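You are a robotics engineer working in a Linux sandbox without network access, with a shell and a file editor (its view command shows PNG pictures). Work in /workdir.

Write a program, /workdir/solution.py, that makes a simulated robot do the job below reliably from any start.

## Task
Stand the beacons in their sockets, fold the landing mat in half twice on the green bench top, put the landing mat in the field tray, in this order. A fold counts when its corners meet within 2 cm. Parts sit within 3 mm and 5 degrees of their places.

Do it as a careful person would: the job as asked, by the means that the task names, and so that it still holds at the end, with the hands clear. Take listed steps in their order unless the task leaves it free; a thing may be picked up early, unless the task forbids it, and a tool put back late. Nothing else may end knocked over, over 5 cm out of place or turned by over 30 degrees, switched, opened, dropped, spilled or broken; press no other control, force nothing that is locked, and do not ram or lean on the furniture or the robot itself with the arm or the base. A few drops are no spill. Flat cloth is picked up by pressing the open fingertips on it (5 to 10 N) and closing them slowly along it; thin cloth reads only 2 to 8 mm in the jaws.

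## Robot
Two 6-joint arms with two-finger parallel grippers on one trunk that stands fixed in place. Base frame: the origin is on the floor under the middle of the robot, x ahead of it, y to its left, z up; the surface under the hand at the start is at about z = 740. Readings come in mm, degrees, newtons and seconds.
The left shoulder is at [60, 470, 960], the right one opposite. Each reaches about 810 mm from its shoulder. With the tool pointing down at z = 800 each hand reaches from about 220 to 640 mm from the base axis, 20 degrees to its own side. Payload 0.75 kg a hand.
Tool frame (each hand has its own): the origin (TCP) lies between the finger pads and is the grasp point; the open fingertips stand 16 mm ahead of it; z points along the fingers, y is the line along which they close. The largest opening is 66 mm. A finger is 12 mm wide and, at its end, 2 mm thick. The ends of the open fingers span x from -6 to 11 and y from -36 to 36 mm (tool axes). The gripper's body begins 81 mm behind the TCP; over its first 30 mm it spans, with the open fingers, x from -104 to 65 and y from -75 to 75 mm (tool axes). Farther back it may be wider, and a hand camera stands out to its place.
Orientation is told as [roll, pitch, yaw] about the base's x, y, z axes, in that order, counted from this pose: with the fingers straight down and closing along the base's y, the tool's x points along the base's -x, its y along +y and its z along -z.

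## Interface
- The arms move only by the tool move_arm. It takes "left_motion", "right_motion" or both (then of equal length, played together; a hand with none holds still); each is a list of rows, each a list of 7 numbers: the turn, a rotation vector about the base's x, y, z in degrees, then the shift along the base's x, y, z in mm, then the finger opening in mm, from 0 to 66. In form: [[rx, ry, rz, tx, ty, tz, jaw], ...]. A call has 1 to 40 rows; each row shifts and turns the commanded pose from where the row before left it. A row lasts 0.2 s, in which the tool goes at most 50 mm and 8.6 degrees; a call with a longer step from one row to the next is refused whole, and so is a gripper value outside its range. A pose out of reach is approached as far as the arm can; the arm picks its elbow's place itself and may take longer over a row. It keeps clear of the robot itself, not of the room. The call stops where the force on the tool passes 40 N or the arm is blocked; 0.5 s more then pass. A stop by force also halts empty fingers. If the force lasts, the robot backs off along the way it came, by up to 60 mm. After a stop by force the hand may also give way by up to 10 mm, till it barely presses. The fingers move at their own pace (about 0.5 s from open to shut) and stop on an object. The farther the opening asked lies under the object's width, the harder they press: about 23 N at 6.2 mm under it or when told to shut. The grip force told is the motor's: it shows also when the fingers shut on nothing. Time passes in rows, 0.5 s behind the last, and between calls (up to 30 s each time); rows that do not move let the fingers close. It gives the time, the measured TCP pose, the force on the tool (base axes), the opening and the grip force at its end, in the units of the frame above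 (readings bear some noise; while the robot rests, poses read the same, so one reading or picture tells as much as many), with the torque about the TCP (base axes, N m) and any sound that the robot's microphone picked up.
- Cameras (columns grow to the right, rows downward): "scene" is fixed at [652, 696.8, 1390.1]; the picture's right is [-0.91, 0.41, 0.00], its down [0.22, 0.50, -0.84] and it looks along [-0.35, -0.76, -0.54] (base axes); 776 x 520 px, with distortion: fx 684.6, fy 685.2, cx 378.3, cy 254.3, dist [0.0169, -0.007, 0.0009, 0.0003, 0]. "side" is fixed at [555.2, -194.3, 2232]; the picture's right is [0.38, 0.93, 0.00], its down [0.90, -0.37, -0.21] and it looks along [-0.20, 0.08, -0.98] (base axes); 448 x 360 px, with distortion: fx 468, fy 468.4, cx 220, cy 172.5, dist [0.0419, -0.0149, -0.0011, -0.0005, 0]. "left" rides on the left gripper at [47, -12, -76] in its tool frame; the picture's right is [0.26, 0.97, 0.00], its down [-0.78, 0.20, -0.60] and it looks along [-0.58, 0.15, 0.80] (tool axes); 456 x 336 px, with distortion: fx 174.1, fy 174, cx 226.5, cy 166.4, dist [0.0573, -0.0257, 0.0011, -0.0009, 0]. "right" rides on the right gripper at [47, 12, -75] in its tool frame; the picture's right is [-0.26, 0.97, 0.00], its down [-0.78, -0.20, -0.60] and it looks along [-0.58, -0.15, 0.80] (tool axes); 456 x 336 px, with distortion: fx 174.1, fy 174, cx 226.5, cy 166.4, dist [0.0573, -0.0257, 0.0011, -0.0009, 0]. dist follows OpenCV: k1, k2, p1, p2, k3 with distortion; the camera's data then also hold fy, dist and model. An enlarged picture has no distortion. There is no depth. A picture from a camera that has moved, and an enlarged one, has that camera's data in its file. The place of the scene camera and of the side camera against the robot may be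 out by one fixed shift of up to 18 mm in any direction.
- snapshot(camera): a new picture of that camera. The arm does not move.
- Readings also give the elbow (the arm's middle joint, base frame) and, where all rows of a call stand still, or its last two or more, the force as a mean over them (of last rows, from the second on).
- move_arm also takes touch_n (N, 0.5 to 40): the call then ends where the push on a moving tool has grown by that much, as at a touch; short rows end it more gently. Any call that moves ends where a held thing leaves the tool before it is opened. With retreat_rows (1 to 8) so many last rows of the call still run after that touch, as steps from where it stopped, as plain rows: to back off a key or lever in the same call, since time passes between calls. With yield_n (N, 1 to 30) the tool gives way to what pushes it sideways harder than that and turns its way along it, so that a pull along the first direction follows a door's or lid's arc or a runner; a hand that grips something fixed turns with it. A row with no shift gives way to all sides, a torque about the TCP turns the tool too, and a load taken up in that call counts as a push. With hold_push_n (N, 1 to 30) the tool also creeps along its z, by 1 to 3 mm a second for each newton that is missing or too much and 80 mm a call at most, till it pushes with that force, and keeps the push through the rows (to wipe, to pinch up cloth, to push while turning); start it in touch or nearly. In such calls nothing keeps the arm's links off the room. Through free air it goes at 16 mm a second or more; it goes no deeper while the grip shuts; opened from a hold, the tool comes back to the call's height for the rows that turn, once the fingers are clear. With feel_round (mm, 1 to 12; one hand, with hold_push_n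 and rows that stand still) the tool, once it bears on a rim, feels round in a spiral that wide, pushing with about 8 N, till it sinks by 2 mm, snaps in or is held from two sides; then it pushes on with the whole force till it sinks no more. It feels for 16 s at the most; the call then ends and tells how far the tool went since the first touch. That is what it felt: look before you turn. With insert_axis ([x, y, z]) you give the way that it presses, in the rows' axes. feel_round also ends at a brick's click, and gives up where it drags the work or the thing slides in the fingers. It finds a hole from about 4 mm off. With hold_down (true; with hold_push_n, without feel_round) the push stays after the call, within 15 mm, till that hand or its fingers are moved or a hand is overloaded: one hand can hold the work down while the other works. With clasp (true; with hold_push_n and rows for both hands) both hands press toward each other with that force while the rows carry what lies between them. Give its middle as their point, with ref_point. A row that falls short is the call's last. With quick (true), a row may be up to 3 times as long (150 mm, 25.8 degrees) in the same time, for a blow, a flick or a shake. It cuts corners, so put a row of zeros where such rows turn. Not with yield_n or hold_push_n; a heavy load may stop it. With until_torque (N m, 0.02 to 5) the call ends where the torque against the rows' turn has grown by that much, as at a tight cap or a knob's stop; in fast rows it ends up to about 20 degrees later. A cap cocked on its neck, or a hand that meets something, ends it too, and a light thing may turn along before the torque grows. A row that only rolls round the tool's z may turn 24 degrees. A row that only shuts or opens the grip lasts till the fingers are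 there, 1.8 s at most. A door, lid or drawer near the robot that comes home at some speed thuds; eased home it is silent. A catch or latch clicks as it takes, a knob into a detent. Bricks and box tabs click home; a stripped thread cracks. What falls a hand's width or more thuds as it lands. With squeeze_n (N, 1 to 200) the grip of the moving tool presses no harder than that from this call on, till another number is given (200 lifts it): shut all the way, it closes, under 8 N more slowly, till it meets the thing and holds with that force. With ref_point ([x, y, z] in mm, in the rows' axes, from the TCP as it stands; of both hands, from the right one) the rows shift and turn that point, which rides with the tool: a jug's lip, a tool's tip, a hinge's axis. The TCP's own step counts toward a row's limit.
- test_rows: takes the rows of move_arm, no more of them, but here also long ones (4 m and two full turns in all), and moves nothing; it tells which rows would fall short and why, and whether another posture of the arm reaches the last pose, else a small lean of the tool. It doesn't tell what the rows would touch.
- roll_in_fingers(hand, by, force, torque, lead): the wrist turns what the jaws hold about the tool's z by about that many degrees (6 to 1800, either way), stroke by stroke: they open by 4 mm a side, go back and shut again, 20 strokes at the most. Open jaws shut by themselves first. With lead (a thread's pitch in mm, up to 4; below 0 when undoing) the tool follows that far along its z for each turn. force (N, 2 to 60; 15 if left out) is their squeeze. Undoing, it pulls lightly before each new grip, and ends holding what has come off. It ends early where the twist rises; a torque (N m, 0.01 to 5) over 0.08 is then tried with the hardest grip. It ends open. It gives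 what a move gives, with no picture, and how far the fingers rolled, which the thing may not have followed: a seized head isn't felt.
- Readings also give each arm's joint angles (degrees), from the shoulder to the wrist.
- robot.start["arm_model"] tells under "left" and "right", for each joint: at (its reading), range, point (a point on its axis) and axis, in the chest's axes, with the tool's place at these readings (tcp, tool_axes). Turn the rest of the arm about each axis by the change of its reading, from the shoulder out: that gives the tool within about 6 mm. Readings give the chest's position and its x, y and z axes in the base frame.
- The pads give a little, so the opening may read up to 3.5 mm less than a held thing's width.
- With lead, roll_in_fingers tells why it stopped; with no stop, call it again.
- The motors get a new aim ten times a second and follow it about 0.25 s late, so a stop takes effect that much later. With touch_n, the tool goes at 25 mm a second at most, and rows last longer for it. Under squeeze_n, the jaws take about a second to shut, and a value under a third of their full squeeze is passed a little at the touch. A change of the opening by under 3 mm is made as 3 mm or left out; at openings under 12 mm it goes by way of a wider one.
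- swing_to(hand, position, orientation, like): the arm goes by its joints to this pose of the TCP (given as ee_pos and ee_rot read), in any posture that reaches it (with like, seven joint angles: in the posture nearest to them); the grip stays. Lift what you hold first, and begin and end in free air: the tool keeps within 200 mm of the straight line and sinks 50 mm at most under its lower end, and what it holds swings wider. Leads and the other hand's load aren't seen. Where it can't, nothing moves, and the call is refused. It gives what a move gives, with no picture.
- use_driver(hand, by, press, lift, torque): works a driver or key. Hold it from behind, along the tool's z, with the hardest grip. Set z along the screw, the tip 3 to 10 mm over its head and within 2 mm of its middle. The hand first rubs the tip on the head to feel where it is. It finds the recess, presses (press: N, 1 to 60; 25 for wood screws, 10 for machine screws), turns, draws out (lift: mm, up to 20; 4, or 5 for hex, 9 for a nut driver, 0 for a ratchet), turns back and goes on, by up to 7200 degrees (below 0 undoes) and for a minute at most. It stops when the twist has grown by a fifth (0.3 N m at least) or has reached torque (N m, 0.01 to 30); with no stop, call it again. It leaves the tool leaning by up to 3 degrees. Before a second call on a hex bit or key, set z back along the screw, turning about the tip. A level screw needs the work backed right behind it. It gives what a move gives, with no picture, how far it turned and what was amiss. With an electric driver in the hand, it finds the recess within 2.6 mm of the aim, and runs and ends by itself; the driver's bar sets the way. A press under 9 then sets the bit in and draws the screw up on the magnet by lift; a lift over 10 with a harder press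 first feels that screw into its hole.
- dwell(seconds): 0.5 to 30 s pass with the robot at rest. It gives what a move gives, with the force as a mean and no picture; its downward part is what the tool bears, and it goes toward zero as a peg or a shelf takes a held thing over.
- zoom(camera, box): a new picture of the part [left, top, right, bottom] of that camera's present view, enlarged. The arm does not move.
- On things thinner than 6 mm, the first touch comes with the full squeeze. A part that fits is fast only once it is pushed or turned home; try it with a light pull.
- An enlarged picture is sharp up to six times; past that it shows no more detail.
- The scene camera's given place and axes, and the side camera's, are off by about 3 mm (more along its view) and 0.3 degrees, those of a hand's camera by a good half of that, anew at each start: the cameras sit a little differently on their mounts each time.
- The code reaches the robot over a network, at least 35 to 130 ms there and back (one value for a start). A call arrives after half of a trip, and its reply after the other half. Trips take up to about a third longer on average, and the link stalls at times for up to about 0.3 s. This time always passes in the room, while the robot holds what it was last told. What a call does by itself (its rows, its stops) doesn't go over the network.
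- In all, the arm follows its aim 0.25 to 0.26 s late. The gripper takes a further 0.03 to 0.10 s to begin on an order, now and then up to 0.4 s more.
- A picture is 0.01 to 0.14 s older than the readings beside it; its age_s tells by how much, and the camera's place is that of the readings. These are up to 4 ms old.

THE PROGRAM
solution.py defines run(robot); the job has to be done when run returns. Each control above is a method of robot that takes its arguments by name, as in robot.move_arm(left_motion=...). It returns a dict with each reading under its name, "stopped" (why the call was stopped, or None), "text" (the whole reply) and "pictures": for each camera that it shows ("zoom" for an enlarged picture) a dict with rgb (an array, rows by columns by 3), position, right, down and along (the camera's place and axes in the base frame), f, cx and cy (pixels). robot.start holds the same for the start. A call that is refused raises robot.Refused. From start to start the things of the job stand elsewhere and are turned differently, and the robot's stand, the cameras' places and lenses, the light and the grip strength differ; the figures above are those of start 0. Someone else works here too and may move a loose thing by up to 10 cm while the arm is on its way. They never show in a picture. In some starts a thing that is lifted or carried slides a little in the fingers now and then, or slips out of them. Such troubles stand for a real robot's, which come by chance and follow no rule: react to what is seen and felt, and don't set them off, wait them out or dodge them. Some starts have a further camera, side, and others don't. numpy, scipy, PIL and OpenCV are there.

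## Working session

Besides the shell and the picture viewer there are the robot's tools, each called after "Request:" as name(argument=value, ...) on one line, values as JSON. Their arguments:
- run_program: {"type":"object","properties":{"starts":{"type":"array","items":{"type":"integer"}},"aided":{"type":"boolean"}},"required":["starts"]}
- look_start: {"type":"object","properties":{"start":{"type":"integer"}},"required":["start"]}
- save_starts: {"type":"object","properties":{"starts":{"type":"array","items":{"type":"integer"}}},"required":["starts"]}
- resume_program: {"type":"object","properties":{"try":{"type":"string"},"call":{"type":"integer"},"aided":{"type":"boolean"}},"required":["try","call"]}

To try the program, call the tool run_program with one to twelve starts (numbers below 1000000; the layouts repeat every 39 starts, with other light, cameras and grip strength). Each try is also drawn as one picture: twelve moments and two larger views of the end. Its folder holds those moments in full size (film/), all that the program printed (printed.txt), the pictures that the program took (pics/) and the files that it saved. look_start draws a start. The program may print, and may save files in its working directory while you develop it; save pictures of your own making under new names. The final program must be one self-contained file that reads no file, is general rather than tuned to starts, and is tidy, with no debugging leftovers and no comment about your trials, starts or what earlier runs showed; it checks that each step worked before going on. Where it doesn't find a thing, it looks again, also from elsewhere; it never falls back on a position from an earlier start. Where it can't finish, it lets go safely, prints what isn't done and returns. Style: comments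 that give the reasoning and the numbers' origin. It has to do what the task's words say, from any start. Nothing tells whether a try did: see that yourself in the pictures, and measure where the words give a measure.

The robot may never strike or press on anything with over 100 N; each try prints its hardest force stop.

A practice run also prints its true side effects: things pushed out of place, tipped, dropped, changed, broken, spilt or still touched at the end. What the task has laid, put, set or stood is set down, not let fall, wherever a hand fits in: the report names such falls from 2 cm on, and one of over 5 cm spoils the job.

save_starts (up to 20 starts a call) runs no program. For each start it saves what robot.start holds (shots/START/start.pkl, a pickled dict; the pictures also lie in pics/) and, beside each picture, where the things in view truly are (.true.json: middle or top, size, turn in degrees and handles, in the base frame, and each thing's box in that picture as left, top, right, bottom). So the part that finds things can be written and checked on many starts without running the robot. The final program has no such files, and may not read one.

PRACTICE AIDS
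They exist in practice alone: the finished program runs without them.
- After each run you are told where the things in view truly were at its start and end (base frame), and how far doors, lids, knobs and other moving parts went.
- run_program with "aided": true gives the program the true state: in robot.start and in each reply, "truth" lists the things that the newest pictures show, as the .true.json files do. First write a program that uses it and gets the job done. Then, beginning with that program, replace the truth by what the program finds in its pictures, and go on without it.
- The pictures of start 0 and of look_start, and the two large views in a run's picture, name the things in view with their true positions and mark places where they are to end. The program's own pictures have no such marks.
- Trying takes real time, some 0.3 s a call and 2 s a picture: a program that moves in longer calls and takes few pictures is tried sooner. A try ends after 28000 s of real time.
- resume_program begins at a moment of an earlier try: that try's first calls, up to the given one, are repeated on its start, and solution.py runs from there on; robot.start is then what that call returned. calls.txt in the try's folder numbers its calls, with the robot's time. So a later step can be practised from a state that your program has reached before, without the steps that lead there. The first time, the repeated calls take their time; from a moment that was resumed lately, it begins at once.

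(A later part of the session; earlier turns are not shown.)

```bash
cd /workdir && cat src/22_kit.py src/40_beacons.py
```

```text
# ---------------------------------------------------------------- bench, beacons and tray in pictures

# Sizes measured in enlarged pictures.
BEACON_RADIUS, BEACON_HEIGHT, DOME_RADIUS, DOME_FOOT = 18.0, 59.0, 17.15, 28.0
SOCKET_PITCH, SOCKET_BORE, SOCKET_OUTSIDE = 72.0, 19.0, 23.0
TRAY_FLOOR, SOCKET_TOP, TRAY_RIM = BENCH + 4, BENCH + 19, BENCH + 28
TRAY_INSIDE, TRAY_WALL, SOCKETS_TO_MIDDLE = 240.0, 6.0, 153.0


def circle(count):
    return way(np.arange(count) * 360.0 / count).T


def lathe(profile):
    """Points on a round body, from (radius, height) pairs."""
    return np.vstack([np.c_[radius * circle(48), np.full(48, height)] for radius, height in profile])


DOME = lathe([(DOME_RADIUS, DOME_FOOT)] + [way(a) * DOME_RADIUS + [0, BEACON_HEIGHT - DOME_RADIUS]
                                           for a in range(0, 91, 10)])
BEACON = np.vstack([DOME, lathe([(BEACON_RADIUS, 0), (BEACON_RADIUS, DOME_FOOT)])])
DOME_MIDDLE = 43.0   # height above the foot that the middle of the dome's silhouette stands for
GRIP_HEIGHT = 37.0   # of the TCP above the foot: the fingertips end 6 mm above a socket's rim


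def blobs(mask, least):
    """Convex hulls of a mask's patches (which closes highlights and bores), with areas and middles."""
    found = []
    for rim in cv2.findContours(mask.astype(np.uint8), cv2.RETR_EXTERNAL, cv2.CHAIN_APPROX_SIMPLE)[0]:
        moments = cv2.moments(cv2.convexHull(rim))
        if moments["m00"] >= least:
            found.append((moments["m00"], np.array([moments["m10"], moments["m01"]]) / moments["m00"]))
    return found


def silhouette(view, points):
    return cv2.convexHull(view.project(points).astype(np.float32))


def shadow_of(view, points, margin=3):
    mask = np.zeros(view.blind.shape, np.uint8)
    cv2.fillConvexPoly(mask, np.round(silhouette(view, points)).astype(np.int32), 1)
    return morph(mask, cv2.MORPH_DILATE, margin)


def bench_marks(view):
    """Marks on the bench's own edges: those green edges that lie on the hull of all green."""
    count, labels, stats, _ = cv2.connectedComponentsWithStats(
        morph(view.masks[GREEN], cv2.MORPH_OPEN, 2).astype(np.uint8))
    large = [k for k in range(1, count) if stats[k, cv2.CC_STAT_AREA] > 0.02 * labels.size]
    marks = edge_marks(view, GREEN, 12.0)
    if not large or not len(marks):
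        return marks[:0]
    rim = cv2.convexHull(np.argwhere(np.isin(labels, large))[:, ::-1].astype(np.float32))
    hull = view.on_plane(rim[:, 0])[:, :2].astype(np.float32)
    depth = lambda xy: np.array([cv2.pointPolygonTest(hull, tuple(map(float, p)), True) for p in xy])
    here, inside = depth(marks[:, :2]), depth(marks[:, :2] - 20 * marks[:, 4:6])
    return marks[(np.abs(here) < 7) & (inside - here > 18)]


def find_domes(view):
    """Where on the bench beacons would stand to show the amber patches of a picture."""
    places = []
    for area, uv in blobs(morph(view.masks[AMBER] & ~view.blind, cv2.MORPH_OPEN, 1), 12):
        foot = view.on_plane(uv, BENCH + DOME_MIDDLE)[0] - DOME_MIDDLE * UP
        if foot[0] > STAND_FRONT and norm(foot) < 1400:
            share = area / max(cv2.contourArea(silhouette(view, foot + DOME)), 1)
            if 0.35 < share < 2.2:
                places.append(foot)
    return places


def fit_dome(view, foot, height_doubt):
    """The foot of an upright beacon, from its dome's outline; None if the outline doesn't match.
    One picture tells the height only by the dome's size, so it is tied to the guess."""
    view = copy.copy(view)
    view.blind = np.zeros_like(view.blind)      # a held dome stands in front of the fingers
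    normals, guess = circle(36), np.array(foot, float)
    foot, prior = guess.copy(), np.diag(1 / np.array([30.0, 30.0, height_doubt])**2)
    for reach in (16, 10, 6, 4, 3):
        points = foot + DOME[(view.project(foot + DOME) @ normals.T).argmax(0)]
        uv = view.project(points)
        offset = view.edges_along(AMBER, uv, normals, reach)
        met = np.isfinite(offset)
        if met.sum() < 10:
            return None
        J = np.stack([((view.project(points + d) - uv) * normals).sum(1) for d in np.eye(3)], 1)[met]
        weight = 1 / (1 + (offset[met] / max(1.0, reach / 3))**2)**2
        foot += np.linalg.solve(J.T @ (J * weight[:, None]) + prior,
                                J.T @ (weight * offset[met]) - prior @ (foot - guess))
    log_dome(view, foot, uv[met] + normals[met] * offset[met, None], offset[met])  #DEV
    return foot if (np.abs(offset[met]) < 1.5).sum() >= max(10, 0.7 * met.sum()) else None


def find_lying(view, near, tray):
    """The point GRIP_HEIGHT along a fallen beacon's axis and the level direction toward its dome;
    None if no beacon lies near there. Seen from above, only a fallen one shows its black base."""
    floor = TRAY_FLOOR if tray.covers(near) else BENCH
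    ignored = np.any([view.blind] + [shadow_of(view, wall, 1) for wall in tray.walls()], axis=0)
    domes = [view.on_plane(uv, floor + BEACON_RADIUS)[0]
             for _, uv in blobs(morph(view.masks[AMBER] & ~view.blind, cv2.MORPH_OPEN, 1), 60)]
    dome = min(domes, key=lambda p: norm((p - near)[:2]), default=None)
    if dome is None or norm((dome - near)[:2]) > 60:
        return None
    ways = circle(72)

    def pixels(alongs, acrosses):
        xy = np.stack([dome[:2] + a * ways + b * left_of(ways) for a in alongs for b in acrosses], 1)
        return view.project(np.dstack([xy, np.full(xy.shape[:2], dome[2])]))

    def darkness(uv):
        """The base is grey-black, with little over half the light of the tray's floor; shadows
        on the bench stay green."""
        u, v, light = log_ratios(view.sample(view.smooth, uv))
        dark = np.clip((0.9 - light / usual) / 0.25, 0, 1) * (np.abs(u + v) < 0.25)
        return (dark * (view.sample(ignored, uv) == 0)).mean(1)

    usual = np.percentile(log_ratios(view.sample(view.smooth, pixels([36], [0])))[2], 65)
    base = darkness(pixels((22, 28, 34, 39), (-13, -5, 5, 13)))
    # Other dark things go on sideways; and the dome is square where the base joins it.
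    score = (base - 0.5 * darkness(pixels((24, 34), (-26, 26)))
             + 0.5 * view.sample(view.masks[AMBER], pixels((8, 11, 14), (-14, 14))).mean(1))
    score = cv2.blur(np.tile(score, 3), (1, 5))[72:144, 0]
    say('  lying? %.2f %.2f' % (base[score.argmax()], score.max()))  #DEV
    if base[score.argmax()] < 0.5:
        return None
    weight = np.clip(score - 0.7 * score.max(), 0, None) * (ways @ ways[score.argmax()] > 0.5)
    axis = -unit(weight @ ways)
    return dome - (DOME_MIDDLE - GRIP_HEIGHT) * at_height(axis, 0), axis


class Tray(NamedTuple):
    """The middle socket's place and the level direction from it into the tray."""
    origin: np.ndarray
    ahead: np.ndarray

    @property
    def sockets(self):
        return [at_height(self.origin + k * SOCKET_PITCH * left_of(self.ahead), TRAY_FLOOR) for k in (-1, 0, 1)]

    @property
    def middle(self):
        return self.origin + SOCKETS_TO_MIDDLE * self.ahead

    def covers(self, xy, margin=0.0):
        d = np.asarray(xy)[..., :2] - self.middle
        along, across, half = d @ self.ahead, d @ left_of(self.ahead), TRAY_INSIDE / 2 + TRAY_WALL + margin
        return (np.abs(across) < half) & (along < half) & (along > -half - 54)

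    def walls(self):
        half = TRAY_INSIDE / 2
        return [np.array([at_height(self.middle + far * out + along * left_of(out), z) for far in (half, half + TRAY_WALL)
                          for along in (-half, half) for z in (BENCH, TRAY_RIM)])
                for out in (self.ahead, -self.ahead, left_of(self.ahead), -left_of(self.ahead))]

    def marks(self):
        """The rings' outer and inner walls, and the three outer walls that stand on the bench."""
        rows = [[*(socket[:2] + radius * out), TRAY_FLOOR, SOCKET_TOP, *(sense * out), YELLOW]
                for socket in self.sockets for radius, sense in ((SOCKET_OUTSIDE, 1), (SOCKET_BORE, -1))
                for out in circle(20)]
        rows += [[*(self.middle + (TRAY_INSIDE / 2 + TRAY_WALL) * out + along * left_of(out)), BENCH, TRAY_RIM, *-out, GREEN]
                 for out in (self.ahead, left_of(self.ahead), -left_of(self.ahead)) for along in range(-110, 111, 11)]
        return np.array(rows)


def find_tray(view, low, high):
    """The tray, roughly, by the row of three yellow rings that fits the plan best."""
    plan = Plan([view], low, high, SOCKET_TOP - 2)
    r, g, b = np.moveaxis(plan.rgb, 2, 0)
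    yellow = np.clip((np.minimum(r, g) - b) / (np.maximum(r, g) + 10), 0, 0.35)
    ring, around = np.zeros((2, 71, 71), np.float32)
    cv2.circle(ring, (35, 35), int((SOCKET_BORE + SOCKET_OUTSIDE) / 2), 1, 3)
    cv2.circle(around, (35, 35), int(SOCKET_OUTSIDE) + 7, 1, 3)
    score = cv2.GaussianBlur(cv2.filter2D(yellow, -1, ring / ring.sum() - around / around.sum()), (0, 0), 1.5)
    best, tray = 0.04, None       # clean rings score 0.15 to 0.3, the mat's print under 0.03
    for ahead in way(np.arange(-70.0, 71)).T:
        ends = [cv2.warpAffine(score, np.c_[np.eye(2), k * SOCKET_PITCH * left_of(ahead)], score.shape[::-1])
                for k in (-1, 1)]
        row = (np.min([score, *ends], axis=0) + np.mean([score, *ends], axis=0)) / 2
        row[np.min([score, *ends], axis=0) < 0.02] = 0
        if row.max() > best:
            best, tray = row.max(), Tray(plan.low + np.unravel_index(row.argmax(), row.shape)[::-1], ahead)
    say('  tray score %.2f' % best)  #DEV
    return tray


def fit_tray(view, tray):
    """The tray's place on the bench that lays its marks on the picture's edges, or None. The
    camera is fitted to the tray, and the tray is then moved the opposite way."""
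    fit = locate(view, tray.marks(), at_height(tray.origin, BENCH), ((1e-3, 1e-3, 3.0), (6.0, 6.0, 1e-3)), (6, 4, 3, 3))
    if fit.met.sum() < max(30, 0.3 * fit.in_sight.sum()):
        return None
    back = turn(-fit.turn)[:2, :2]
    return Tray(tray.origin - back @ fit.shift[:2], back @ tray.ahead)


# ---------------------------------------------------------------- step 1: the beacons

BEACON_JAWS = 58.0     # 11 mm to spare each side, yet clear of a neighbour 70 mm away
LOW_CARRY = TRAY_RIM + 14                   # a carried foot clears the tray and the mat's ridge ...
HIGH_CARRY = BENCH + BEACON_HEIGHT + 22     # ... or also the standing beacons
RIGHTING_LEAN = -32.0  # a fallen beacon is taken at this lean and stands a quarter turn later: at
                       # both ends the hand's body clears the bench by 15 mm or more
DOWN = [0.0, 0.0, -1.0]


def distance_to_leg(point, a, b):
    share = np.clip((point - a) @ (b - a) / max((b - a) @ (b - a), 1e-9), 0, 1)
    return norm(point - a - share * (b - a))


class Beacons:
    """Takes the beacons to their sockets with the right hand, which alone reaches the tray."""

    def __init__(self, rig, room):
        self.rig, self.room = rig, room
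        self.grip = np.zeros(3)     # the held beacon's foot in tool axes
        self.lean = 0.0             # the hand's lean with that beacon upright
        self.others = []

    def free_sockets(self):
        return [socket for socket in self.room.tray.sockets
                if all(norm((foot - socket)[:2]) > 8 for foot in self.room.beacons)]

    def loose(self):
        return [foot for foot in self.room.beacons
                if all(norm((foot - socket)[:2]) > 8 for socket in self.room.tray.sockets)]

    def run(self):
        rig, room = self.rig, self.room
        for _ in range(14):
            room.look_at_beacons()
            if not self.free_sockets():
                return
            if not self.loose():
                raise Trouble("a beacon was not found")
            try:
                fallen = self.take(min(self.loose(), key=lambda p: norm(p[:2] - room.tray.origin)))
                if fallen:
                    self.pick_up(*fallen)
                elif self.lean > 20 or not self.seat():
                    self.set_aside()
            except Trouble as trouble:
                print("Trying again:", trouble)
                say("TROUBLE", trouble)  #DEV
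            self.let_go()
            rig.park(["right"])
            room.look_at_tray()
        raise Trouble("the beacons would not go into their sockets")

    def grasp_for(self, foot):
        """The most upright grasp within reach whose fingers keep clear of the other things."""
        def cost(heading, lean):
            pose = Pose(foot + GRIP_HEIGHT * UP, tool_axes(heading, lean))
            fingers = foot[:2] + np.outer([-42, -32, 32, 42], left_of(way(heading)))
            gap = min([norm(fingers - other[:2]).min() - BEACON_RADIUS for other in self.others] + [30.0])
            return (2 * abs(lean) + 0.1 * abs(heading) + 3 * (30 - gap) + 50 * self.room.tray.covers(fingers, 4).any()
                    + 50 * max(0, 20 - reach_to_spare("right", pose)) + 50 * max(0, 12 - stand_clearance(pose)))
        return min(itertools.product(range(-60, 91, 15), range(-30, 46, 5)), key=lambda c: cost(*c))

    def take(self, foot):
        """Come down in stages and look at each: the beacon may be moved while the hand is on its
        way. If it turns out to have fallen over, tell how it lies instead of taking it."""
        rig, room = self.rig, self.room
        self.others = [other for other in room.beacons if other is not foot]
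        heights, stage = (130.0, 50.0, 0.0), 0
        for _ in range(12):
            if stage == 0:
                heading, self.lean = self.grasp_for(foot)
                say('TAKE', rnd(foot), heading, self.lean)  #DEV
            goal = Pose(foot + (GRIP_HEIGHT + heights[stage]) * UP, tool_axes(heading, self.lean))
            if rig.go({"right": goal}, step=(48.0, 25.0, 12.0)[stage], jaws={"right": BEACON_JAWS}):
                raise Trouble("the hand met something on its way to a beacon")
            if stage:
                rig.settle({"right": goal}, within=(3.0, 2.0)[stage - 1], degrees=1.0, tries=2)
            view, _ = rig.hand_view("right", room.marks)
            fallen = stage == 0 and find_lying(view, foot, room.tray)
            if fallen:
                return fallen
            before = foot
            fits = (fit_dome(view, guess, 3.0) for guess in [before] + find_domes(view))
            foot = next((fit for fit in fits if fit is not None and norm(fit - before) < 130
                         and all(norm(fit - other) > 25 for other in self.others)), None)
            if foot is None:
                raise Trouble("the beacon is no longer where it stood")
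            off = rig.pose("right").R.T @ (foot + GRIP_HEIGHT * UP - rig.pose("right").p)
            if norm(foot - before) > (25, 10, 10)[stage]:
                rig.go({"right": rig.pose("right").shifted(max(heights[1] - heights[stage], 0) * UP)})
                stage = 0
            elif stage < 2:
                stage += 1
            elif (np.abs(off) < [3, 4, 3]).all():
                break
        else:
            raise Trouble("the hand did not come to rest round the beacon")
        self.shut_on(foot)
        return None

    def shut_on(self, foot):
        self.rig.play({"right": [(np.zeros(3), np.zeros(3), jaw) for jaw in (48, 42, 37, 25)]})
        pose = self.rig.pose("right")
        self.grip = pose.R.T @ (foot - pose.p)
        self.check_hold()

    def pick_up(self, point, axis):
        """Stand a fallen beacon on the bench. If it lies awkwardly for that, only lay it down
        again where the next attempt will find it handy."""
        rig, room = self.rig, self.room
        spot = room.free_spot(room.tray.middle + [0, 200])
        off = wrap(heading_of(axis) - heading_of(point - SHOULDER["right"]))
        pose = Pose(point, tool_axes(heading_of(axis), RIGHTING_LEAN))
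        handy = abs(off) < 115 and reach_to_spare("right", pose) > 15 and stand_clearance(pose) > 10
        say('FALLEN', rnd(point), rnd(axis, 2), handy)  #DEV
        lean = RIGHTING_LEAN if handy else 0.0
        reverse = 180 * (not handy and abs(off) > 90)      # keeps the wrist off its end stop
        for height, step in ((70, 40.0), (35, 15.0), (3, 10.0)):
            goal = Pose(point + height * UP, reaching("right", point, tool_axes(heading_of(axis) + reverse, lean)).R)
            if rig.go({"right": goal}, step=step, jaws={"right": BEACON_JAWS - 6}):
                break
            if height == 70:    # it may have rolled on
                point, axis = find_lying(rig.hand_view("right", room.marks)[0], point, room.tray) or (point, axis)
            else:
                rig.settle({"right": goal}, within=3.0, degrees=2.0, tries=2)
        self.shut_on(point - GRIP_HEIGHT * at_height(axis, 0))
        rig.lift(["right"], 85)
        if handy:
            self.lean = 90 + RIGHTING_LEAN
            rig.go({"right": self.holding_at(at_height(spot, HIGH_CARRY))}, step=30.0)
            rig.go({"right": self.holding_at(spot + 14 * UP)}, step=12.0)
        else:
            R = tool_axes(heading_of(spot - SHOULDER["right"]) + 80 - reverse)
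            rig.follow({"right": [Pose(at_height(spot, z), R) for z in (HIGH_CARRY + 25, BENCH + 34)]}, step=20.0)
        self.check_hold()
        self.press_down(14)

    def check_hold(self):
        if abs(self.rig.opening("right") - 2 * DOME_RADIUS) > 5:
            raise Trouble("the beacon is not in the fingers")

    def held_foot(self):
        pose = self.rig.pose("right")
        return pose.p + pose.R @ self.grip

    def holding_at(self, foot):
        """The pose that has the held beacon upright with its foot there."""
        R = tool_axes(heading_of(self.room.tray.ahead), self.lean)
        return Pose(foot - R @ self.grip, R)

    def carry(self, *places):
        """Lift and carry over the places, as low as what stands on the way allows."""
        stops = [self.held_foot()[:2]] + [place[:2] for place in places]
        crowded = any(distance_to_leg(other[:2], a, b) < 65 for other in self.others for a, b in zip(stops, stops[1:]))
        z = HIGH_CARRY if crowded else LOW_CARRY
        for _ in range(3):      # the soft joints lag behind a lift
            if self.held_foot()[2] < z - 6:
                self.rig.go({"right": self.rig.pose("right").shifted((z - self.held_foot()[2]) * UP)}, step=20.0)
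        self.check_hold()
        self.rig.follow({"right": [self.holding_at(at_height(place, z)) for place in places]}, step=30.0)
        self.check_hold()

    def look_at_load(self):
        """Find the held beacon anew (it may slide in the fingers); also tell whether the sockets
        are where they were."""
        self.check_hold()
        marks = self.room.marks
        view, fit = self.rig.hand_view("right", marks, self.held_foot() + BEACON)
        foot = fit_dome(view, self.held_foot(), 3.0)
        if foot is not None:
            pose = self.rig.pose("right")
            self.grip = pose.R.T @ (foot - pose.p)
        say('  grip', rnd(self.grip, 1))  #DEV
        return fit is not None and fit.met[marks[:, 6] == YELLOW].sum() >= 15

    def seat(self):
        """Stand the held beacon in the farthest free socket; tells whether it went in."""
        rig, room = self.rig, self.room
        for _ in range(3):
            socket = self.free_sockets()[0]
            say('SEAT', rnd(socket, 1))  #DEV
            self.carry(socket[:2] + 75 * room.tray.ahead, socket)
            if self.look_at_load():
                break
            rig.park(["right"])
            room.look_at_tray()
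            room.look_at_beacons()
        else:
            return False
        aim = socket[:2]
        for attempt in range(4):
            rig.settle({"right": self.holding_at(at_height(aim, LOW_CARRY + 4))}, within=3.0, degrees=1.0, tries=2)
            self.sink_to(aim)
            if self.held_foot()[2] > SOCKET_TOP - 2:      # on the rim
                self.look_at_load()
                aim = aim - 0.5 * np.clip((self.held_foot() - socket)[:2], -3, 3)
                say('  RIM', rnd(self.held_foot() - socket, 1))  #DEV
                if attempt < 2:
                    continue
                self.press_down(12, feel_round=3)
            for _ in range(2):
                if self.held_foot()[2] > TRAY_FLOOR + 2:
                    self.press_down(10)
            self.look_at_load()
            say('  SEATED?', rnd(self.held_foot() - socket, 1))  #DEV
            if self.held_foot()[2] < TRAY_FLOOR + 5:
                return True
        return False

    def sink_to(self, aim):
        """The bore leaves 1 mm all round, but whenever the wrist reverses, its friction tilts the
        hand by a degree, 4 mm at the foot. So the hand only ever sinks, and steers as it does."""
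        for height in (17, 12, 8, 5, 2.5, -4, -9):
            if height in (12, 5, 2.5):
                self.look_at_load()
            foot = self.held_foot()
            drop = np.clip(foot[2] - SOCKET_TOP - height, 1.5, 12 if height > 0 else 6.5)
            sideways = np.clip(aim - foot[:2], -0.8 * drop, 0.8 * drop) * (height > -9)
            self.rig.play({"right": [(np.zeros(3), at_height(sideways, -drop), self.rig.jaw["right"])]})
            say('   foot', rnd(self.held_foot() - at_height(aim, SOCKET_TOP), 1))  #DEV

    def press_down(self, rows, **options):
        self.rig.hold_still(["right"], rows, hold_push_n=7, insert_axis=DOWN, **options)

    def set_aside(self):
        """Stand the held beacon on the bench near the tray, to take it again with a fresh, upright grip."""
        spot = self.room.free_spot(self.room.tray.middle + [0, 200])
        self.carry(spot)
        self.rig.go({"right": self.holding_at(spot + 10 * UP)}, step=12.0)
        self.press_down(14)

    def let_go(self):
        rig = self.rig
        rig.play({"right": [(np.zeros(3), np.zeros(3), jaw) for jaw in (42, BEACON_JAWS)]})
        rig.go({"right": rig.pose("right").shifted(80 * UP)}, step=25.0)
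```

View /workdir/start0/pics/000_scene.png

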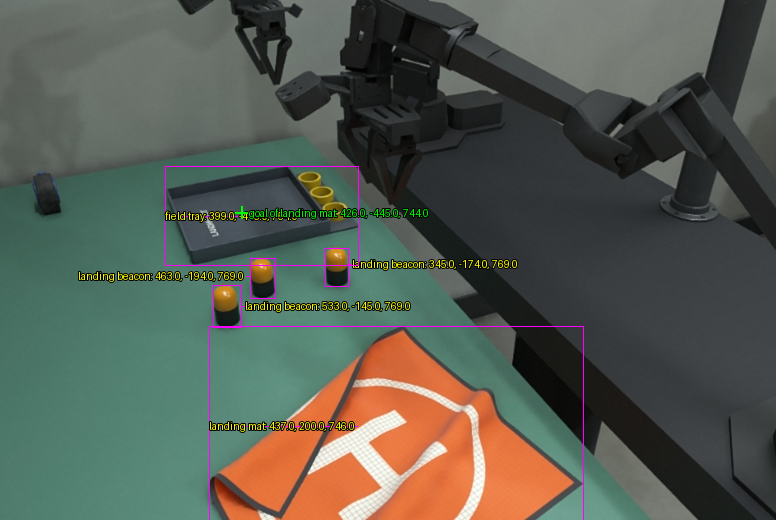

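```bash
cd /workdir && ls runs | tail -40; ls runs/020_start52 | head -120; grep -E "^(VAR|BEACONS|PINCH|HANG|TOUCH|LAID|AIM|F1|F2|FOLD|P3|DRAGGED|GATHER|PRESSED|CARRIED|END|  ->|tray)" runs/020_start52/log.txt
```

```text
018_start10
018_start13
018_start17
018_start18
018_start2
018_start20
018_start31
018_start38
018_start4
018_start5
018_start8
019_start0
019_start10
019_start13
019_start17
019_start18
019_start2
019_start20
019_start31
019_start38
019_start4
019_start5
019_start8
020_start39
020_start43
020_start44
020_start48
020_start49
020_start51
020_start52
020_start57
020_start60
020_start68
020_start70
020_start77
021_start116
021_start155
021_start77
022_start116
022_start77
calls.txt
d001_fit_scene.png
d002_mat.png
d003_fit_right.png
d004_fit_right.png
d005_fit_right_BAD.png
d006_fit_right.png
d007_fit_right.png
d008_fit_right.png
d009_fit_right.png
d010_fit_right.png
d011_fit_right.png
d012_fit_right.png
d013_fit_right.png
d014_fit_right.png
d015_fit_right.png
d016_fit_right.png
d017_fit_right.png
d018_fit_right.png
d019_fit_right.png
d020_fit_right.png
d021_fit_right.png
d022_fit_right.png
d023_fit_right.png
d024_fit_right.png
d025_fit_right.png
d026_fit_right.png
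d027_mat.png
d028_fit_left.png
d029_mat.png
d030_fit_right.png
d031_corner.png
d032_fit_right.png
d033_fit_left_BAD.png
d034_corner.png
d035_fit_left_BAD.png
d036_fit_left_BAD.png
d037_fit_right_BAD.png
d038_fit_left_BAD.png
d039_fit_right_BAD.png
d040_corner.png
d041_corner.png
d042_fit_left_BAD.png
d043_fit_right_BAD.png
d044_corner.png
d045_corner.png
d046_mat.png
d047_fit_right.png
d048_edge.png
d049_fit_right.png
d050_fit_left_BAD.png
d051_edge.png
d052_fit_left_BAD.png
d053_fit_left.png
d054_fit_right.png
d055_corner.png
d056_corner.png
d057_fit_left.png
d058_fit_right_BAD.png
d059_corner.png
d060_corner.png
d061_mat.png
d062_fit_left.png
d063_fit_left.png
d064_fit_left.png
d065_fit_left.png
d066_fit_left.png
d067_fit_left.png
d068_mat.png
d069_fit_right.png
d070_edge.png
d071_fit_right.png
d072_fit_right_BAD.png
d073_fit_right_BAD.png
film
film.png
k01_laid.pkl
k02_F1look.pkl
k03_F1look.pkl
k04_F1before.pkl
k05_F1above.pkl
k06_fold1.pkl
k07_P3right.pkl
k08_P3left.pkl
k09_P3held.pkl
k10_dragged.pkl
k11_F2look.pkl
k12_F2look.pkl
k13_F2before.pkl
k14_F2above.pkl
k15_fold2.pkl
k16_gather.pkl
k17_gathered.pkl
k18_gather.pkl
k19_gathered.pkl
k20_gather.pkl
k21_gathered.pkl
k22_pressed.pkl
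k23_end.pkl
log.txt
pics
printed.txt
solution.py
VAR 520 False 20 60 10
tray side [271.7, -453.0] 0.2
tray side [271.8, -453.0] 0.3
tray side [272.0, -452.9] 0.2
tray side [272.0, -453.0] 0.2
BEACONS done 97.5
PINCH right 1.8 g 16.1
PINCH left 1.8 g 15.9
HANG [[526, 248, 380], [520, -95, 404], [567, -89, 87], [527, 232, 72]] 324
TOUCH [[551, -78, 3], [540, 232, 2]] 311
LAID [[480, -81, 3], [473, 240, 0]] spacing 321
AIM F1 left seen-true [-3, 0]
AIM F1 right seen-true [0, -6]
AIM F1 left seen-true [-3, 1]
AIM F1 right seen-true [-1, -5]
F1BEFORE [[449, 236, 5], [466, -86, 22], [482, -79, 1], [462, 243, 0]] tips [[449, 225, 8], [463, -73, 10]] aim [[460, 241], [474, -87]] off [14, 15]
FOLD1 [[449, 244, 6], [479, -88, 9], [479, -81, 0], [459, 248, 0]] err [-10, -4, 6] [0, -7, 9] rel tips [[0, 19, -2], [16, -15, -1]] open 0.42
F2 holds [[335, -86], [459, -89]] 30 gap 26 spare [23, 26] stand 45
PINCH right 1.8 g 16.3
PINCH left 1.8 g 16.7
P3 rel [[20, -7, 11], [21, 2, 10]]
DRAGGED [[474, 79, 10], [483, -170, 151], [484, -160, 150], [482, 81, 2]] rel [[20, -10, 11], [21, 0, 10]]
AIM F2 left seen-true None
AIM F2 right seen-true [5, -4]
AIM F2 left seen-true None
AIM F2 right seen-true [6, -4]
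F2BEFORE [[476, 76, 1], [481, 44, 6], [483, 52, 12], [484, 77, 0]] tips [[357, 71, 8], [462, 60, 5]] aim [[343, 83], [482, 72]] off [16, 18]
F2 rel tips [[19, -15, 16], [20, -7, 17]]
FOLD2 [[-6, 11, 1], [1, -15, 21], [2, -7, 22], [4, 11, 0]] at [480, 60] spread 34 flat 27 open 0.16
GATHER out [0.1, 1.0] jaws 40 lean 5 to 12.0 o 11.2
  -> [[-19, -2, 1], [12, 7, 15], [13, 0, 19], [-7, -5, 0]] at [488, 69] spread 37 flat 32 open 0.17
GATHER out [1.0, -0.1] jaws 46 lean 5 to 12.0 o 10.8
  -> [[-14, -6, 1], [13, 11, 15], [4, 3, 23], [-3, -7, 0]] at [495, 71] spread 34 flat 31 open 0.17
GATHER out [1.0, -0.1] jaws 38 lean 10 to 12.0 o 10.7
  -> [[-10, -8, 1], [14, 9, 15], [-5, 10, 23], [2, -12, 0]] at [505, 68] spread 33 flat 29 open 0.17
PRESSED [[-9, -8, 1], [13, 11, 12], [-8, 9, 4], [3, -12, 0]] at [503, 71] spread 31 flat 29 open 0.17
PINCH right 2.4 g 15.7
tray right [272.0, -446.1] 0.0
CARRIED 2.4
END [[-8, -3, 4], [9, 0, 24], [0, 7, 9], [0, -4, 4]] at [472, -440] spread 26 flat 17 open 0.14
tray [425, -446]
```

View /workdir/runs/020_start52/film.png

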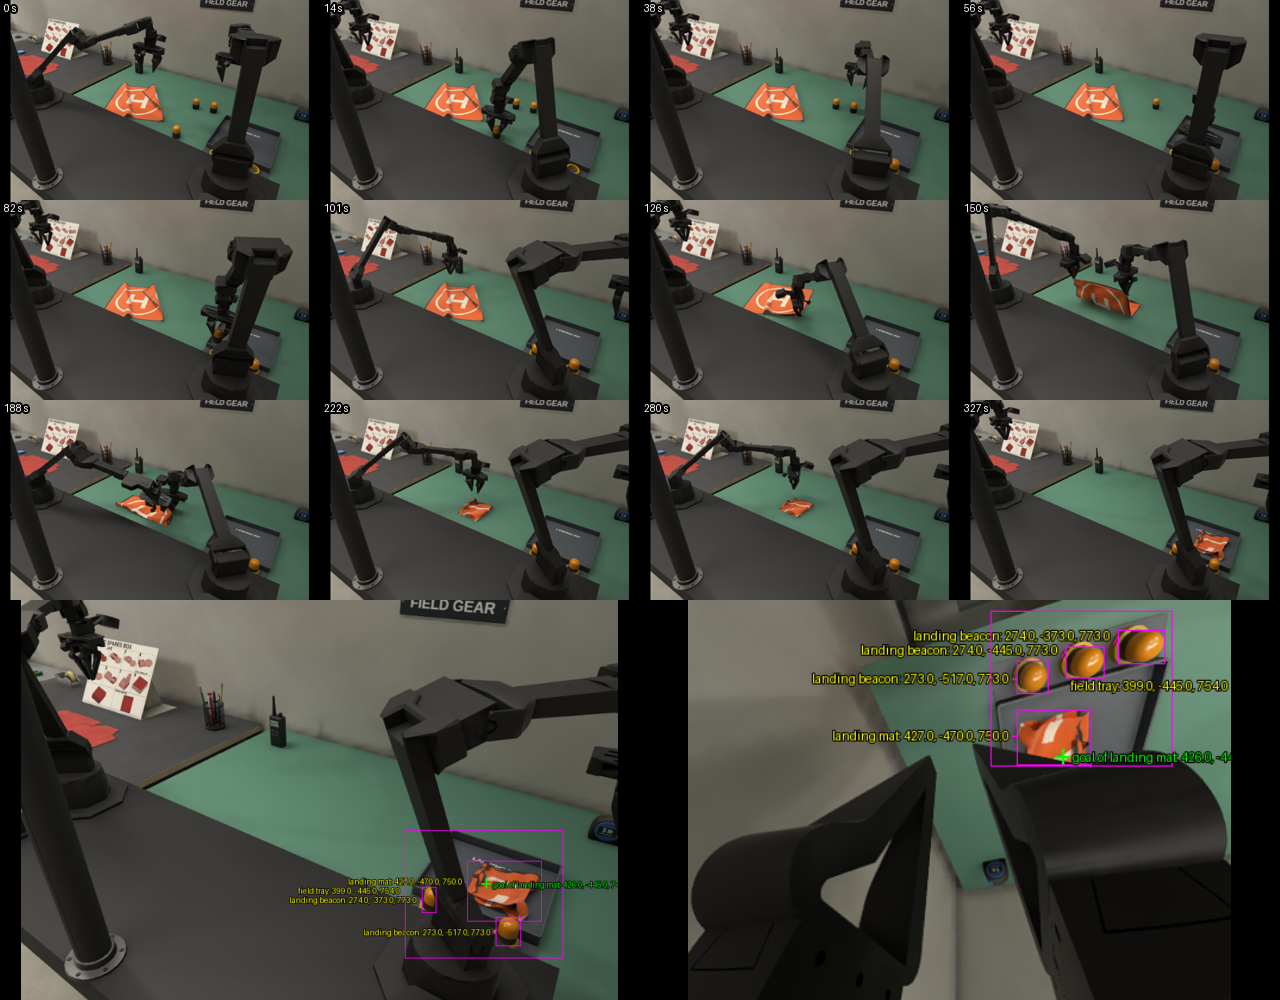

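```bash
cd /workdir && cat dev/kv.py dev/m.py; python3 dev/kv.py 4 400 0,1 runs/020_start52/k01_laid.pkl runs/020_start52/k06_fold1.pkl runs/020_start52/k10_dragged.pkl runs/020_start52/k15_fold2.pkl runs/020_start52/k22_pressed.pkl runs/020_start52/k23_end.pkl
```

```text
#!/usr/bin/env python3
"""kv.py ncols width view_index pkl... -> view/a.png (view_index may be a comma list; pN = plan of view N)"""
import sys, pickle, cv2, numpy as np, os
exec(open('/workdir/dev/lib.py').read())
def load(f):
    d = pickle.load(open(f, 'rb')); vs = []
    for w in d['views']:
        v = View.__new__(View); v.__dict__.update(w); vs.append(v)
    d['views'] = vs; return d
if __name__ == '__main__':
    nc, w, idx = int(sys.argv[1]), int(sys.argv[2]), sys.argv[3].split(','); ims = []
    for f in sys.argv[4:]:
        d = load(f)
        for i in idx:
            if i[0] == 'p':
                v = d['views'][int(i[1:])]; o = d['own'][:, :2]; c = (o.min(0) + o.max(0)) / 2; h = np.array([max(130, np.ptp(o[:, 0]) / 2 + 50), max(130, np.ptp(o[:, 1]) / 2 + 40)])
                if 'fold1' in f: c[0] += 70
                if 'fold2' in f or 'gath' in f or 'end' in f: c += [60, -60]
                P = Plan([v], c - h, c + h); im = np.clip(P.rgb, 0, 255).astype(np.uint8)
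                for k, p in enumerate(o): cv2.circle(im, tuple(int(x) for x in p - P.low), 2, [(0, 0, 255), (0, 255, 255), (255, 0, 255), (255, 255, 0)][k], -1)
                im = np.ascontiguousarray(im.transpose(1, 0, 2)[::-1, ::-1])
            else: im = d['views'][int(i)].rgb
            im = cv2.resize(im[..., ::-1], (w, int(im.shape[0] * w / im.shape[1])), interpolation=cv2.INTER_AREA if w < im.shape[1] else cv2.INTER_CUBIC)
            cv2.putText(im, f.split('/')[-2].split('start')[-1] + ' ' + os.path.basename(f)[:-4], (3, 14), 0, 0.45, (0, 255, 255), 1); ims.append(im)
    H = max(i.shape[0] for i in ims); ims = [np.pad(i, ((0, H - i.shape[0]), (0, 0), (0, 0))) for i in ims]
    while len(ims) % nc: ims.append(np.zeros_like(ims[0]))
    cv2.imwrite('/workdir/view/a.png', np.vstack([np.hstack(ims[r:r + nc]) for r in range(0, len(ims), nc)]))
#!/usr/bin/env python3
"""m.py out.png ncols width files..."""
import sys, cv2, numpy as np, os
out,nc,w=sys.argv[1],int(sys.argv[2]),int(sys.argv[3]); fs=sys.argv[4:]
ims=[]
for f in fs:
    im=cv2.imread(f); h=int(im.shape[0]*w/im.shape[1]); im=cv2.resize(im,(w,h),interpolation=cv2.INTER_AREA if w<im.shape[1] else cv2.INTER_CUBIC)
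    lab=os.path.basename(f)[:-4]
    if len(set(os.path.dirname(x) for x in fs))>1: lab=f.split('/')[-3 if '/pics/' in f or '/film/' in f else -2]+' '+lab
    cv2.putText(im,lab,(3,14),0,0.45,(0,255,255),1); ims.append(im)
H=max(i.shape[0] for i in ims)
ims=[np.pad(i,((0,H-i.shape[0]),(0,0),(0,0))) for i in ims]
while len(ims)%nc: ims.append(np.zeros_like(ims[0]))
cv2.imwrite(out,np.vstack([np.hstack(ims[r:r+nc]) for r in range(0,len(ims),nc)]))
```

View /workdir/view/a.png

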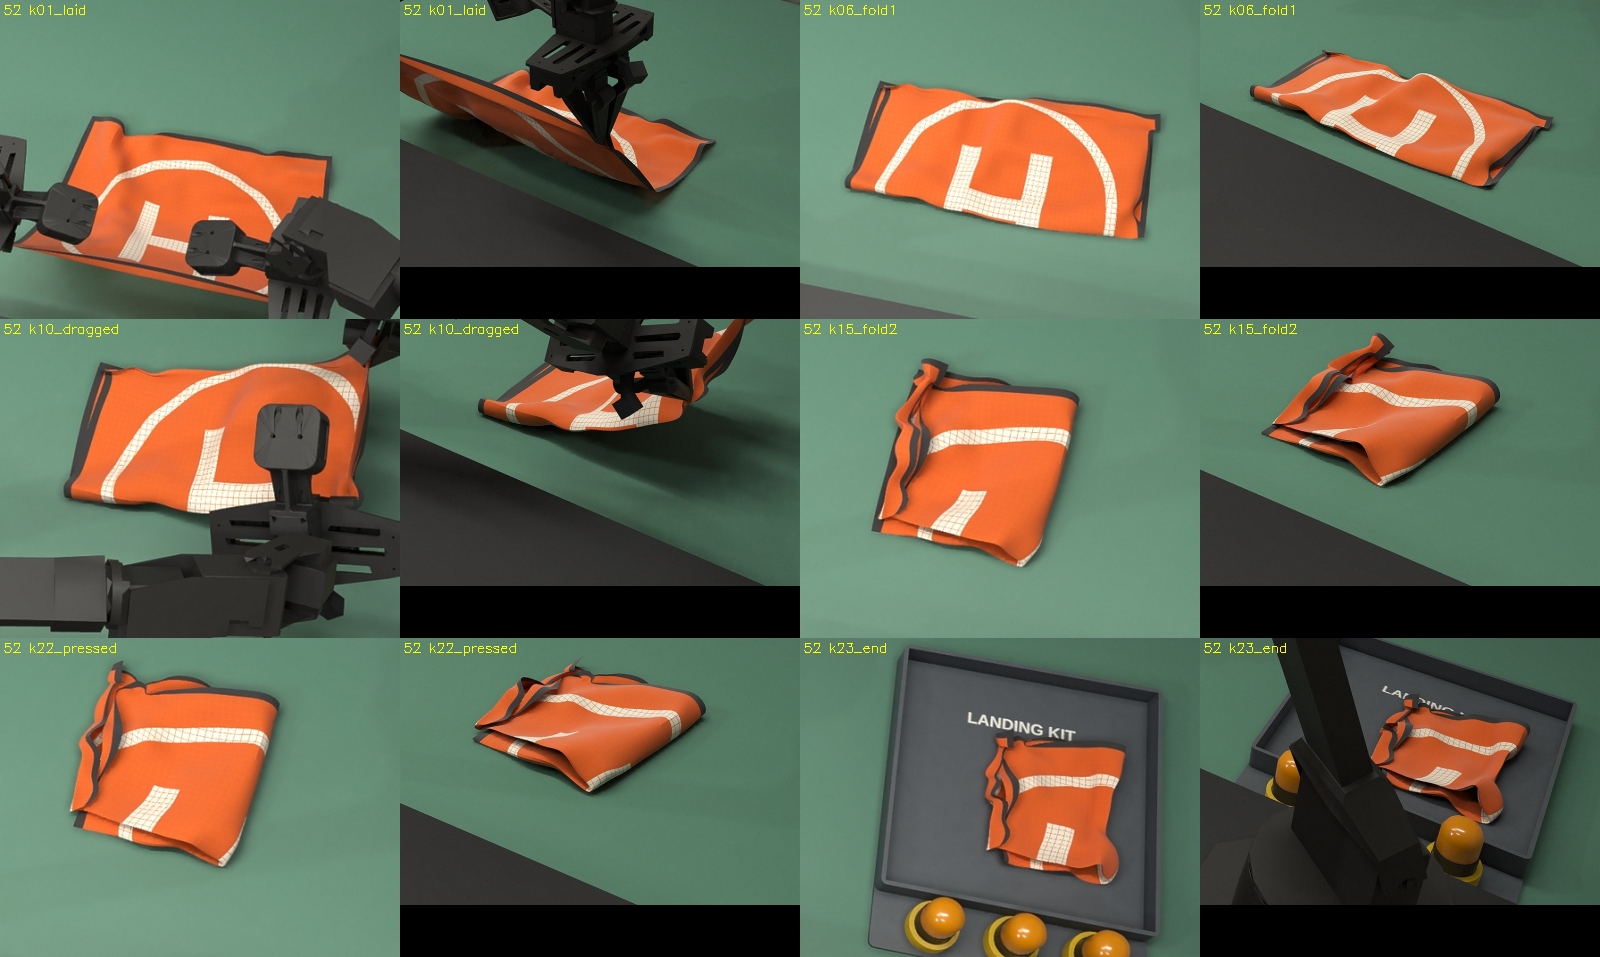

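```bash
cd /workdir && grep -h "^LEVEL .* step" runs/022_start*/log.txt; grep -h "TEXT" runs/020_start52/log.txt | cut -c1-330 | head -12
```

```text
LEVEL -90 step [-3.6, -3.5, -2.5, -1.6, -0.6, 0.3, 1.4, 2.4, 3.5, 4.8, 5.8, 6.7] T [21, -11, -35, -15, 36, 51, 43, 52, 61, 59, 51, 49] Fz [11, 10, 11, 10, 11, 13, 14, 13, 12, 10]
LEVEL -90 step [3.4, 3.1, 2.3, 0.9, 0.2, -1.0, -1.8, -3.0, -3.9, -4.9, -5.8, -6.9] T [-14, 15, 60, -1, 20, -33, -35, -29, -41, -37, -38, -39] Fz [20, 6, 15, 11, 13, 10, 12, 10, 11, 13]
LEVEL 0 step [-3.4, -3.3, -2.7, -1.6, -0.6, 0.4, 1.4, 2.3, 3.2, 4.3, 5.4, 6.5] T [2, -16, -7, -15, -6, -5, -9, 32, 40, 30, 39, 38] Fz [7, 12, 10, 9, 11, 10, 11, 8, 10, 11]
LEVEL 0 step [3.3, 3.3, 2.6, 1.6, 0.8, -0.2, -1.3, -2.5, -3.6, -4.3, -5.7, -6.4] T [-11, 25, 18, 17, -46, -50, -45, -45, -38, -44, -41, -43] Fz [13, 11, 11, 12, 12, 11, 11, 12, 11, 11]
LEVEL -135 step [-3.1, -2.8, -2.4, -1.3, -0.1, 0.6, 1.1, 2.3, 3.3, 4.3, 5.3, 6.6] T [16, -31, -11, -20, -8, 47, 39, 53, 49, 52, 48, 32] Fz [13, 8, 12, 11, 11, 13, 12, 10, 12, 11]
LEVEL -135 step [3.6, 3.3, 2.4, 1.4, 0.4, -0.3, -1.4, -2.1, -3.2, -4.2, -5.2, -5.9] T [-15, 25, 1, 6, -20, -35, -37, -37, -35, -39, -41, -37] Fz [11, 11, 12, 10, 11, 10, 10, 13, 11, 10]
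LEVEL -90 step [-3.6, -3.6, -2.9, -1.5, -0.5, 0.2, 1.2, 2.1, 3.5, 4.5, 5.4, 6.5] T [8, -19, -22, -16, -17, 63, 53, 44, 55, 55, 53, 53] Fz [11, 12, 13, 13, 12, 10, 13, 12, 13, 12]
LEVEL -90 step [3.3, 3.3, 2.3, 1.9, 0.5, -0.5, -1.4, -2.2, -3.1, -4.4, -5.3, -6.1] T [-12, 75, 2, 33, -3, -25, -32, -39, -23, -38, -40, -44] Fz [4, 18, 5, 9, 10, 14, 9, 11, 11, 11]
LEVEL 0 step [-3.6, -3.5, -2.4, -1.4, -0.3, 0.3, 1.3, 2.3, 3.3, 4.3, 5.3, 6.4] T [10, -17, -8, -12, -7, -11, 23, 30, 33, 32, 35, 33] Fz [9, 10, 9, 9, 10, 10, 11, 10, 10, 10]
LEVEL 0 step [3.2, 3.2, 2.3, 1.4, 0.6, -0.2, -1.6, -2.4, -3.5, -4.5, -5.4, -6.7] T [-2, 28, 27, 19, -41, -44, -47, -41, -34, -41, -42, -23] Fz [14, 10, 12, 12, 12, 12, 11, 12, 12, 10]
LEVEL -135 step [-3.1, -2.8, -2.2, -1.4, -0.2, 0.5, 1.5, 2.4, 3.4, 4.0, 5.3, 6.2] T [19, -29, -10, -3, -7, 44, 51, 54, 53, 52, 52, 49] Fz [13, 10, 12, 11, 12, 11, 13, 12, 13, 12]
LEVEL -135 step [3.6, 3.4, 2.9, 1.4, 0.6, 0.2, -0.9, -1.8, -2.9, -3.7, -4.9, -5.7] T [-5, 15, 4, 3, 11, -34, -34, -34, -31, -35, -35, -31] Fz [10, 10, 11, 11, 11, 10, 10, 10, 10, 12]
  TEXT 13 rows: left hand out of reach, approached as far as the arm can: row 2 (row 2: the arm would meet the robot's body; short by 0.0 mm and 0.0 degrees) / left joints allow a turn about the tool's z of: [0.0, -130.0]
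```

```bash
cd /workdir && awk '/BEACONS done/{f=1} f' runs/020_start52/log.txt | grep -v "TRUE mat" | cut -c1-170 | sed -n 12,75p
```

```text
mat [[664, 168], [562, 391], [241, 248], [365, -53]] area 0.81 True
 124 t=113 r [239.2,-620.6,1056.8] [1.3,-1.1,-0.3] F[-1,2,-1] o57.8 g0   
 125 t=116 r [375.0,-37.5,832.7] [-0.8,0.7,117.8] F[-7,-9,0] o45.8 g0 squeeze_n  
  fit d30 right [0.3,0.4,-0.2] [0,-2,3] sd[0.2,0.4,0.3,2,1,2] 113/201
  corner d31 [361, -58] was [365, -53] angle 80
 127 t=117 r [373.9,-35.9,801.6] [-0.6,0.0,119.7] F[2,4,3] o45.8 g0   
 128 t=118 r [370.9,-37.9,778.9] [-0.1,-0.1,120.1] F[1,1,3] o45.8 g0   
  fit d32 right [-0.4,-0.0,-0.3] [-1,1,0] sd[0.7,1.1,0.6,2,1,3] 69/150
 130 t=119 r [370.0,-36.7,772.6] [0.0,0.3,119.8] F[2,2,2] o45.8 g0   
 131 t=120 r [369.0,-36.2,767.8] [0.1,-0.2,120.3] F[1,2,2] o45.8 g0   
 132 t=120 r [369.1,-37.6,764.1] [0.4,-0.1,120.1] F[-5,-6,2] o45.8 g0   
 133 t=124 r [371.8,-35.5,760.6] [-0.5,-0.3,119.7] F[-8,-9,13] o45.1 g0 hold_push_n hold_down  
  DOWN right off [-1.1, -1.6, -3.6] level -0.5
 134 t=126 r [375.6,-33.2,761.0] [-1.3,-0.6,119.9] F[-1,-3,13] o1.8 g16 hold_push_n  
 135 t=128 r [370.6,-39.6,761.0] [0.9,0.2,119.7] F[1,2,0] o1.8 g16   
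PINCH right 1.8 g 16.1
 136 t=128 l [242.2,622.9,1079.6] [0.0,-3.2,0.2] F[-1,-2,-1] o14.1 g0   
 137 t=131 l [263.2,249.6,837.2] [-0.7,0.6,-65.7] F[-3,5,1] o46.0 g0 squeeze_n  
  fit d33 left_BAD [0.8,-0.8,1.2] [1,3,1] sd[1.3,0.8,1.1,2,3,4] 18/112
  corner d34 [231, 259] was [241, 248] angle 90
 139 t=132 l [256.4,246.9,799.5] [-0.0,-0.8,-69.2] F[1,-1,4] o46.0 g0   
 140 t=133 l [252.6,252.8,778.6] [-0.2,-0.2,-69.6] F[2,-2,4] o46.0 g0   
  fit d35 left_BAD [0.1,0.0,0.9] [1,2,0] sd[1.5,1.2,1.0,3,3,3] 15/78
 142 t=134 l [254.1,254.2,772.6] [0.1,0.0,-69.8] F[2,-2,3] o46.0 g0   
 143 t=135 l [253.2,255.3,769.0] [0.1,0.4,-68.8] F[0,0,4] o46.0 g0   
 144 t=135 l [254.6,253.4,765.8] [0.3,-0.5,-69.1] F[2,-3,3] o46.0 g0   
  TEXT 13 rows: left hand out of reach, approached as far as the arm can: row 2 (row 2: the arm would meet the robot's body; short by 0.0 mm and 0.0 degrees) / left joint
 145 t=136 l [254.2,253.5,760.4] [0.2,-0.5,-69.1] F[1,-1,4] o46.2 g0 hold_push_n hold_down  
  DOWN left off [-0.4, 0.7, -3.4] level 0.2
 146 t=139 l [255.9,252.6,760.5] [0.6,-0.9,-69.2] F[1,2,17] o1.8 g16 hold_push_n  
 147 t=140 l [250.2,257.2,769.6] [-0.5,1.0,-69.0] F[2,-2,-6] o1.8 g16   
PINCH left 1.8 g 15.9
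 148 t=142 l [277.3,256.5,895.2] [-0.7,1.5,-69.2] F[-1,0,-5] o1.8 g16 | r [397.3,-39.3,875.4] [2.7,0.7,119.5] F[-1,0,-4] o1.8 g16   
 149 t=145 l [520.1,242.4,1141.4] [13.5,-8.7,-91.5] F[-12,5,-7] o1.6 g16 | r [517.5,-84.3,1152.8] [-31.6,-21.1,95.9] F[-10,-8,-7] o1.6 g16   
 150 t=147 l [521.4,242.2,1141.9] [13.7,-8.8,-91.6] F[-12,5,-8] o1.6 g16 | r [517.9,-84.2,1153.3] [-31.8,-21.2,95.9] F[-8,-7,-6] o1.6 g16   
HANG [[526, 248, 380], [520, -95, 404], [567, -89, 87], [527, 232, 72]] 324
 152 t=150 l [355.2,245.6,912.1] [-0.1,0.9,-89.9] F[7,-5,0] o1.6 g15 | r [357.3,-86.9,917.6] [0.5,-1.1,89.5] F[4,5,1] o1.6 g16   
TOUCH [[551, -78, 3], [540, 232, 2]] 311
 154 t=152 l [241.3,244.6,906.0] [0.7,0.1,-89.7] F[5,-6,0] o1.6 g16 | r [238.6,-85.2,895.0] [0.5,1.1,90.1] F[5,8,-1] o1.6 g17   
  fit d36 left_BAD [0.3,-0.1,-0.1] [0,0,0] sd[0.9,0.5,1.2,4,4,4] 14/14
  fit d37 right_BAD [-0.0,0.3,-0.1] [0,0,0] sd[1.2,0.6,1.2,4,4,4] 10/11
LAID [[480, -81, 3], [473, 240, 0]] spacing 321
 159 t=154 l [333.9,223.4,902.5] [0.7,-0.9,-89.5] F[-6,6,-1] o1.6 g16 | r [341.5,-69.9,908.9] [-0.8,-1.2,91.0] F[-6,-9,-2] o1.6 g16   
  fit d38 left_BAD [0.2,0.0,-0.1] [0,0,0] sd[0.9,0.5,1.3,4,4,4] 15/15
  fit d39 right_BAD [0.0,0.0,0.0] [0,0,0] sd[1.5,1.5,1.5,4,4,4] 0/16
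  corner d40 [460, 241] was [473, 240] angle 107
AIM F1 left seen-true [-3, 0]
  corner d41 [474, -88] was [480, -81] angle 95
AIM F1 right seen-true [0, -6]
 162 t=155 l [393.2,222.3,868.9] [-0.4,0.1,-87.4] F[-6,4,0] o1.6 g16 | r [406.3,-74.0,869.5] [0.2,-0.4,92.1] F[-8,-10,-1] o1.6 g16   
  fit d42 left_BAD [0.1,0.1,-0.0] [0,0,0] sd[1.0,0.5,1.3,4,4,4] 12/12
  fit d43 right_BAD [0.0,0.0,0.0] [0,0,0] sd[1.5,1.5,1.5,4,4,4] 0/12
  corner d44 [460, 241] was [460, 241] angle 103
AIM F1 left seen-true [-3, 1]
  corner d45 [474, -87] was [474, -88] angle 92
AIM F1 right seen-true [-1, -5]
 165 t=158 l [441.4,224.7,785.2] [-0.5,0.2,-87.5] F[-7,4,2] o1.6 g16 | r [453.1,-74.9,785.4] [0.5,0.4,92.6] F[-9,-10,2] o1.6 g16   
 166 t=158 l [448.9,225.4,771.3] [0.1,0.0,-87.5] F[-7,4,4] o1.6 g16 | r [462.0,-74.0,770.3] [-0.0,0.0,92.6] F[-11,-9,1] o1.6 g16   
 167 t=159 l [449.5,225.3,764.1] [0.1,0.0,-87.5] F[-8,3,3] o1.6 g16 | r [462.7,-73.5,765.7] [-0.0,-0.1,92.6] F[-10,-10,2] o1.6 g16   
F1BEFORE [[449, 236, 5], [466, -86, 22], [482, -79, 1], [462, 243, 0]] tips [[449, 225, 8], [463, -73, 10]] aim [[460, 241], [474, -87]] off [14, 15]
 170 t=160 l [450.1,225.1,763.6] [0.2,0.0,-87.5] F[-7,4,2] o15.6 g0 | r [463.8,-72.1,765.6] [-0.3,-0.4,92.3] F[-2,-1,1] o15.8 g0   
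 171 t=162 l [448.4,227.1,826.0] [-1.3,1.2,-87.4] F[-1,1,-4] o15.6 g0 | r [460.4,-75.9,819.7] [1.6,1.2,92.3] F[-1,0,-5] o15.8 g0   
 174 t=166 l [242.1,620.0,1069.1] [2.8,-0.8,-0.5] F[-2,-1,-5] o15.6 g0 | r [242.6,-616.6,1075.2] [-1.2,-1.1,0.3] F[-1,1,-5] o15.8 g0   
mat [[480, -85], [456, 247], [315, 246], [321, -87]] area 0.40 True
```

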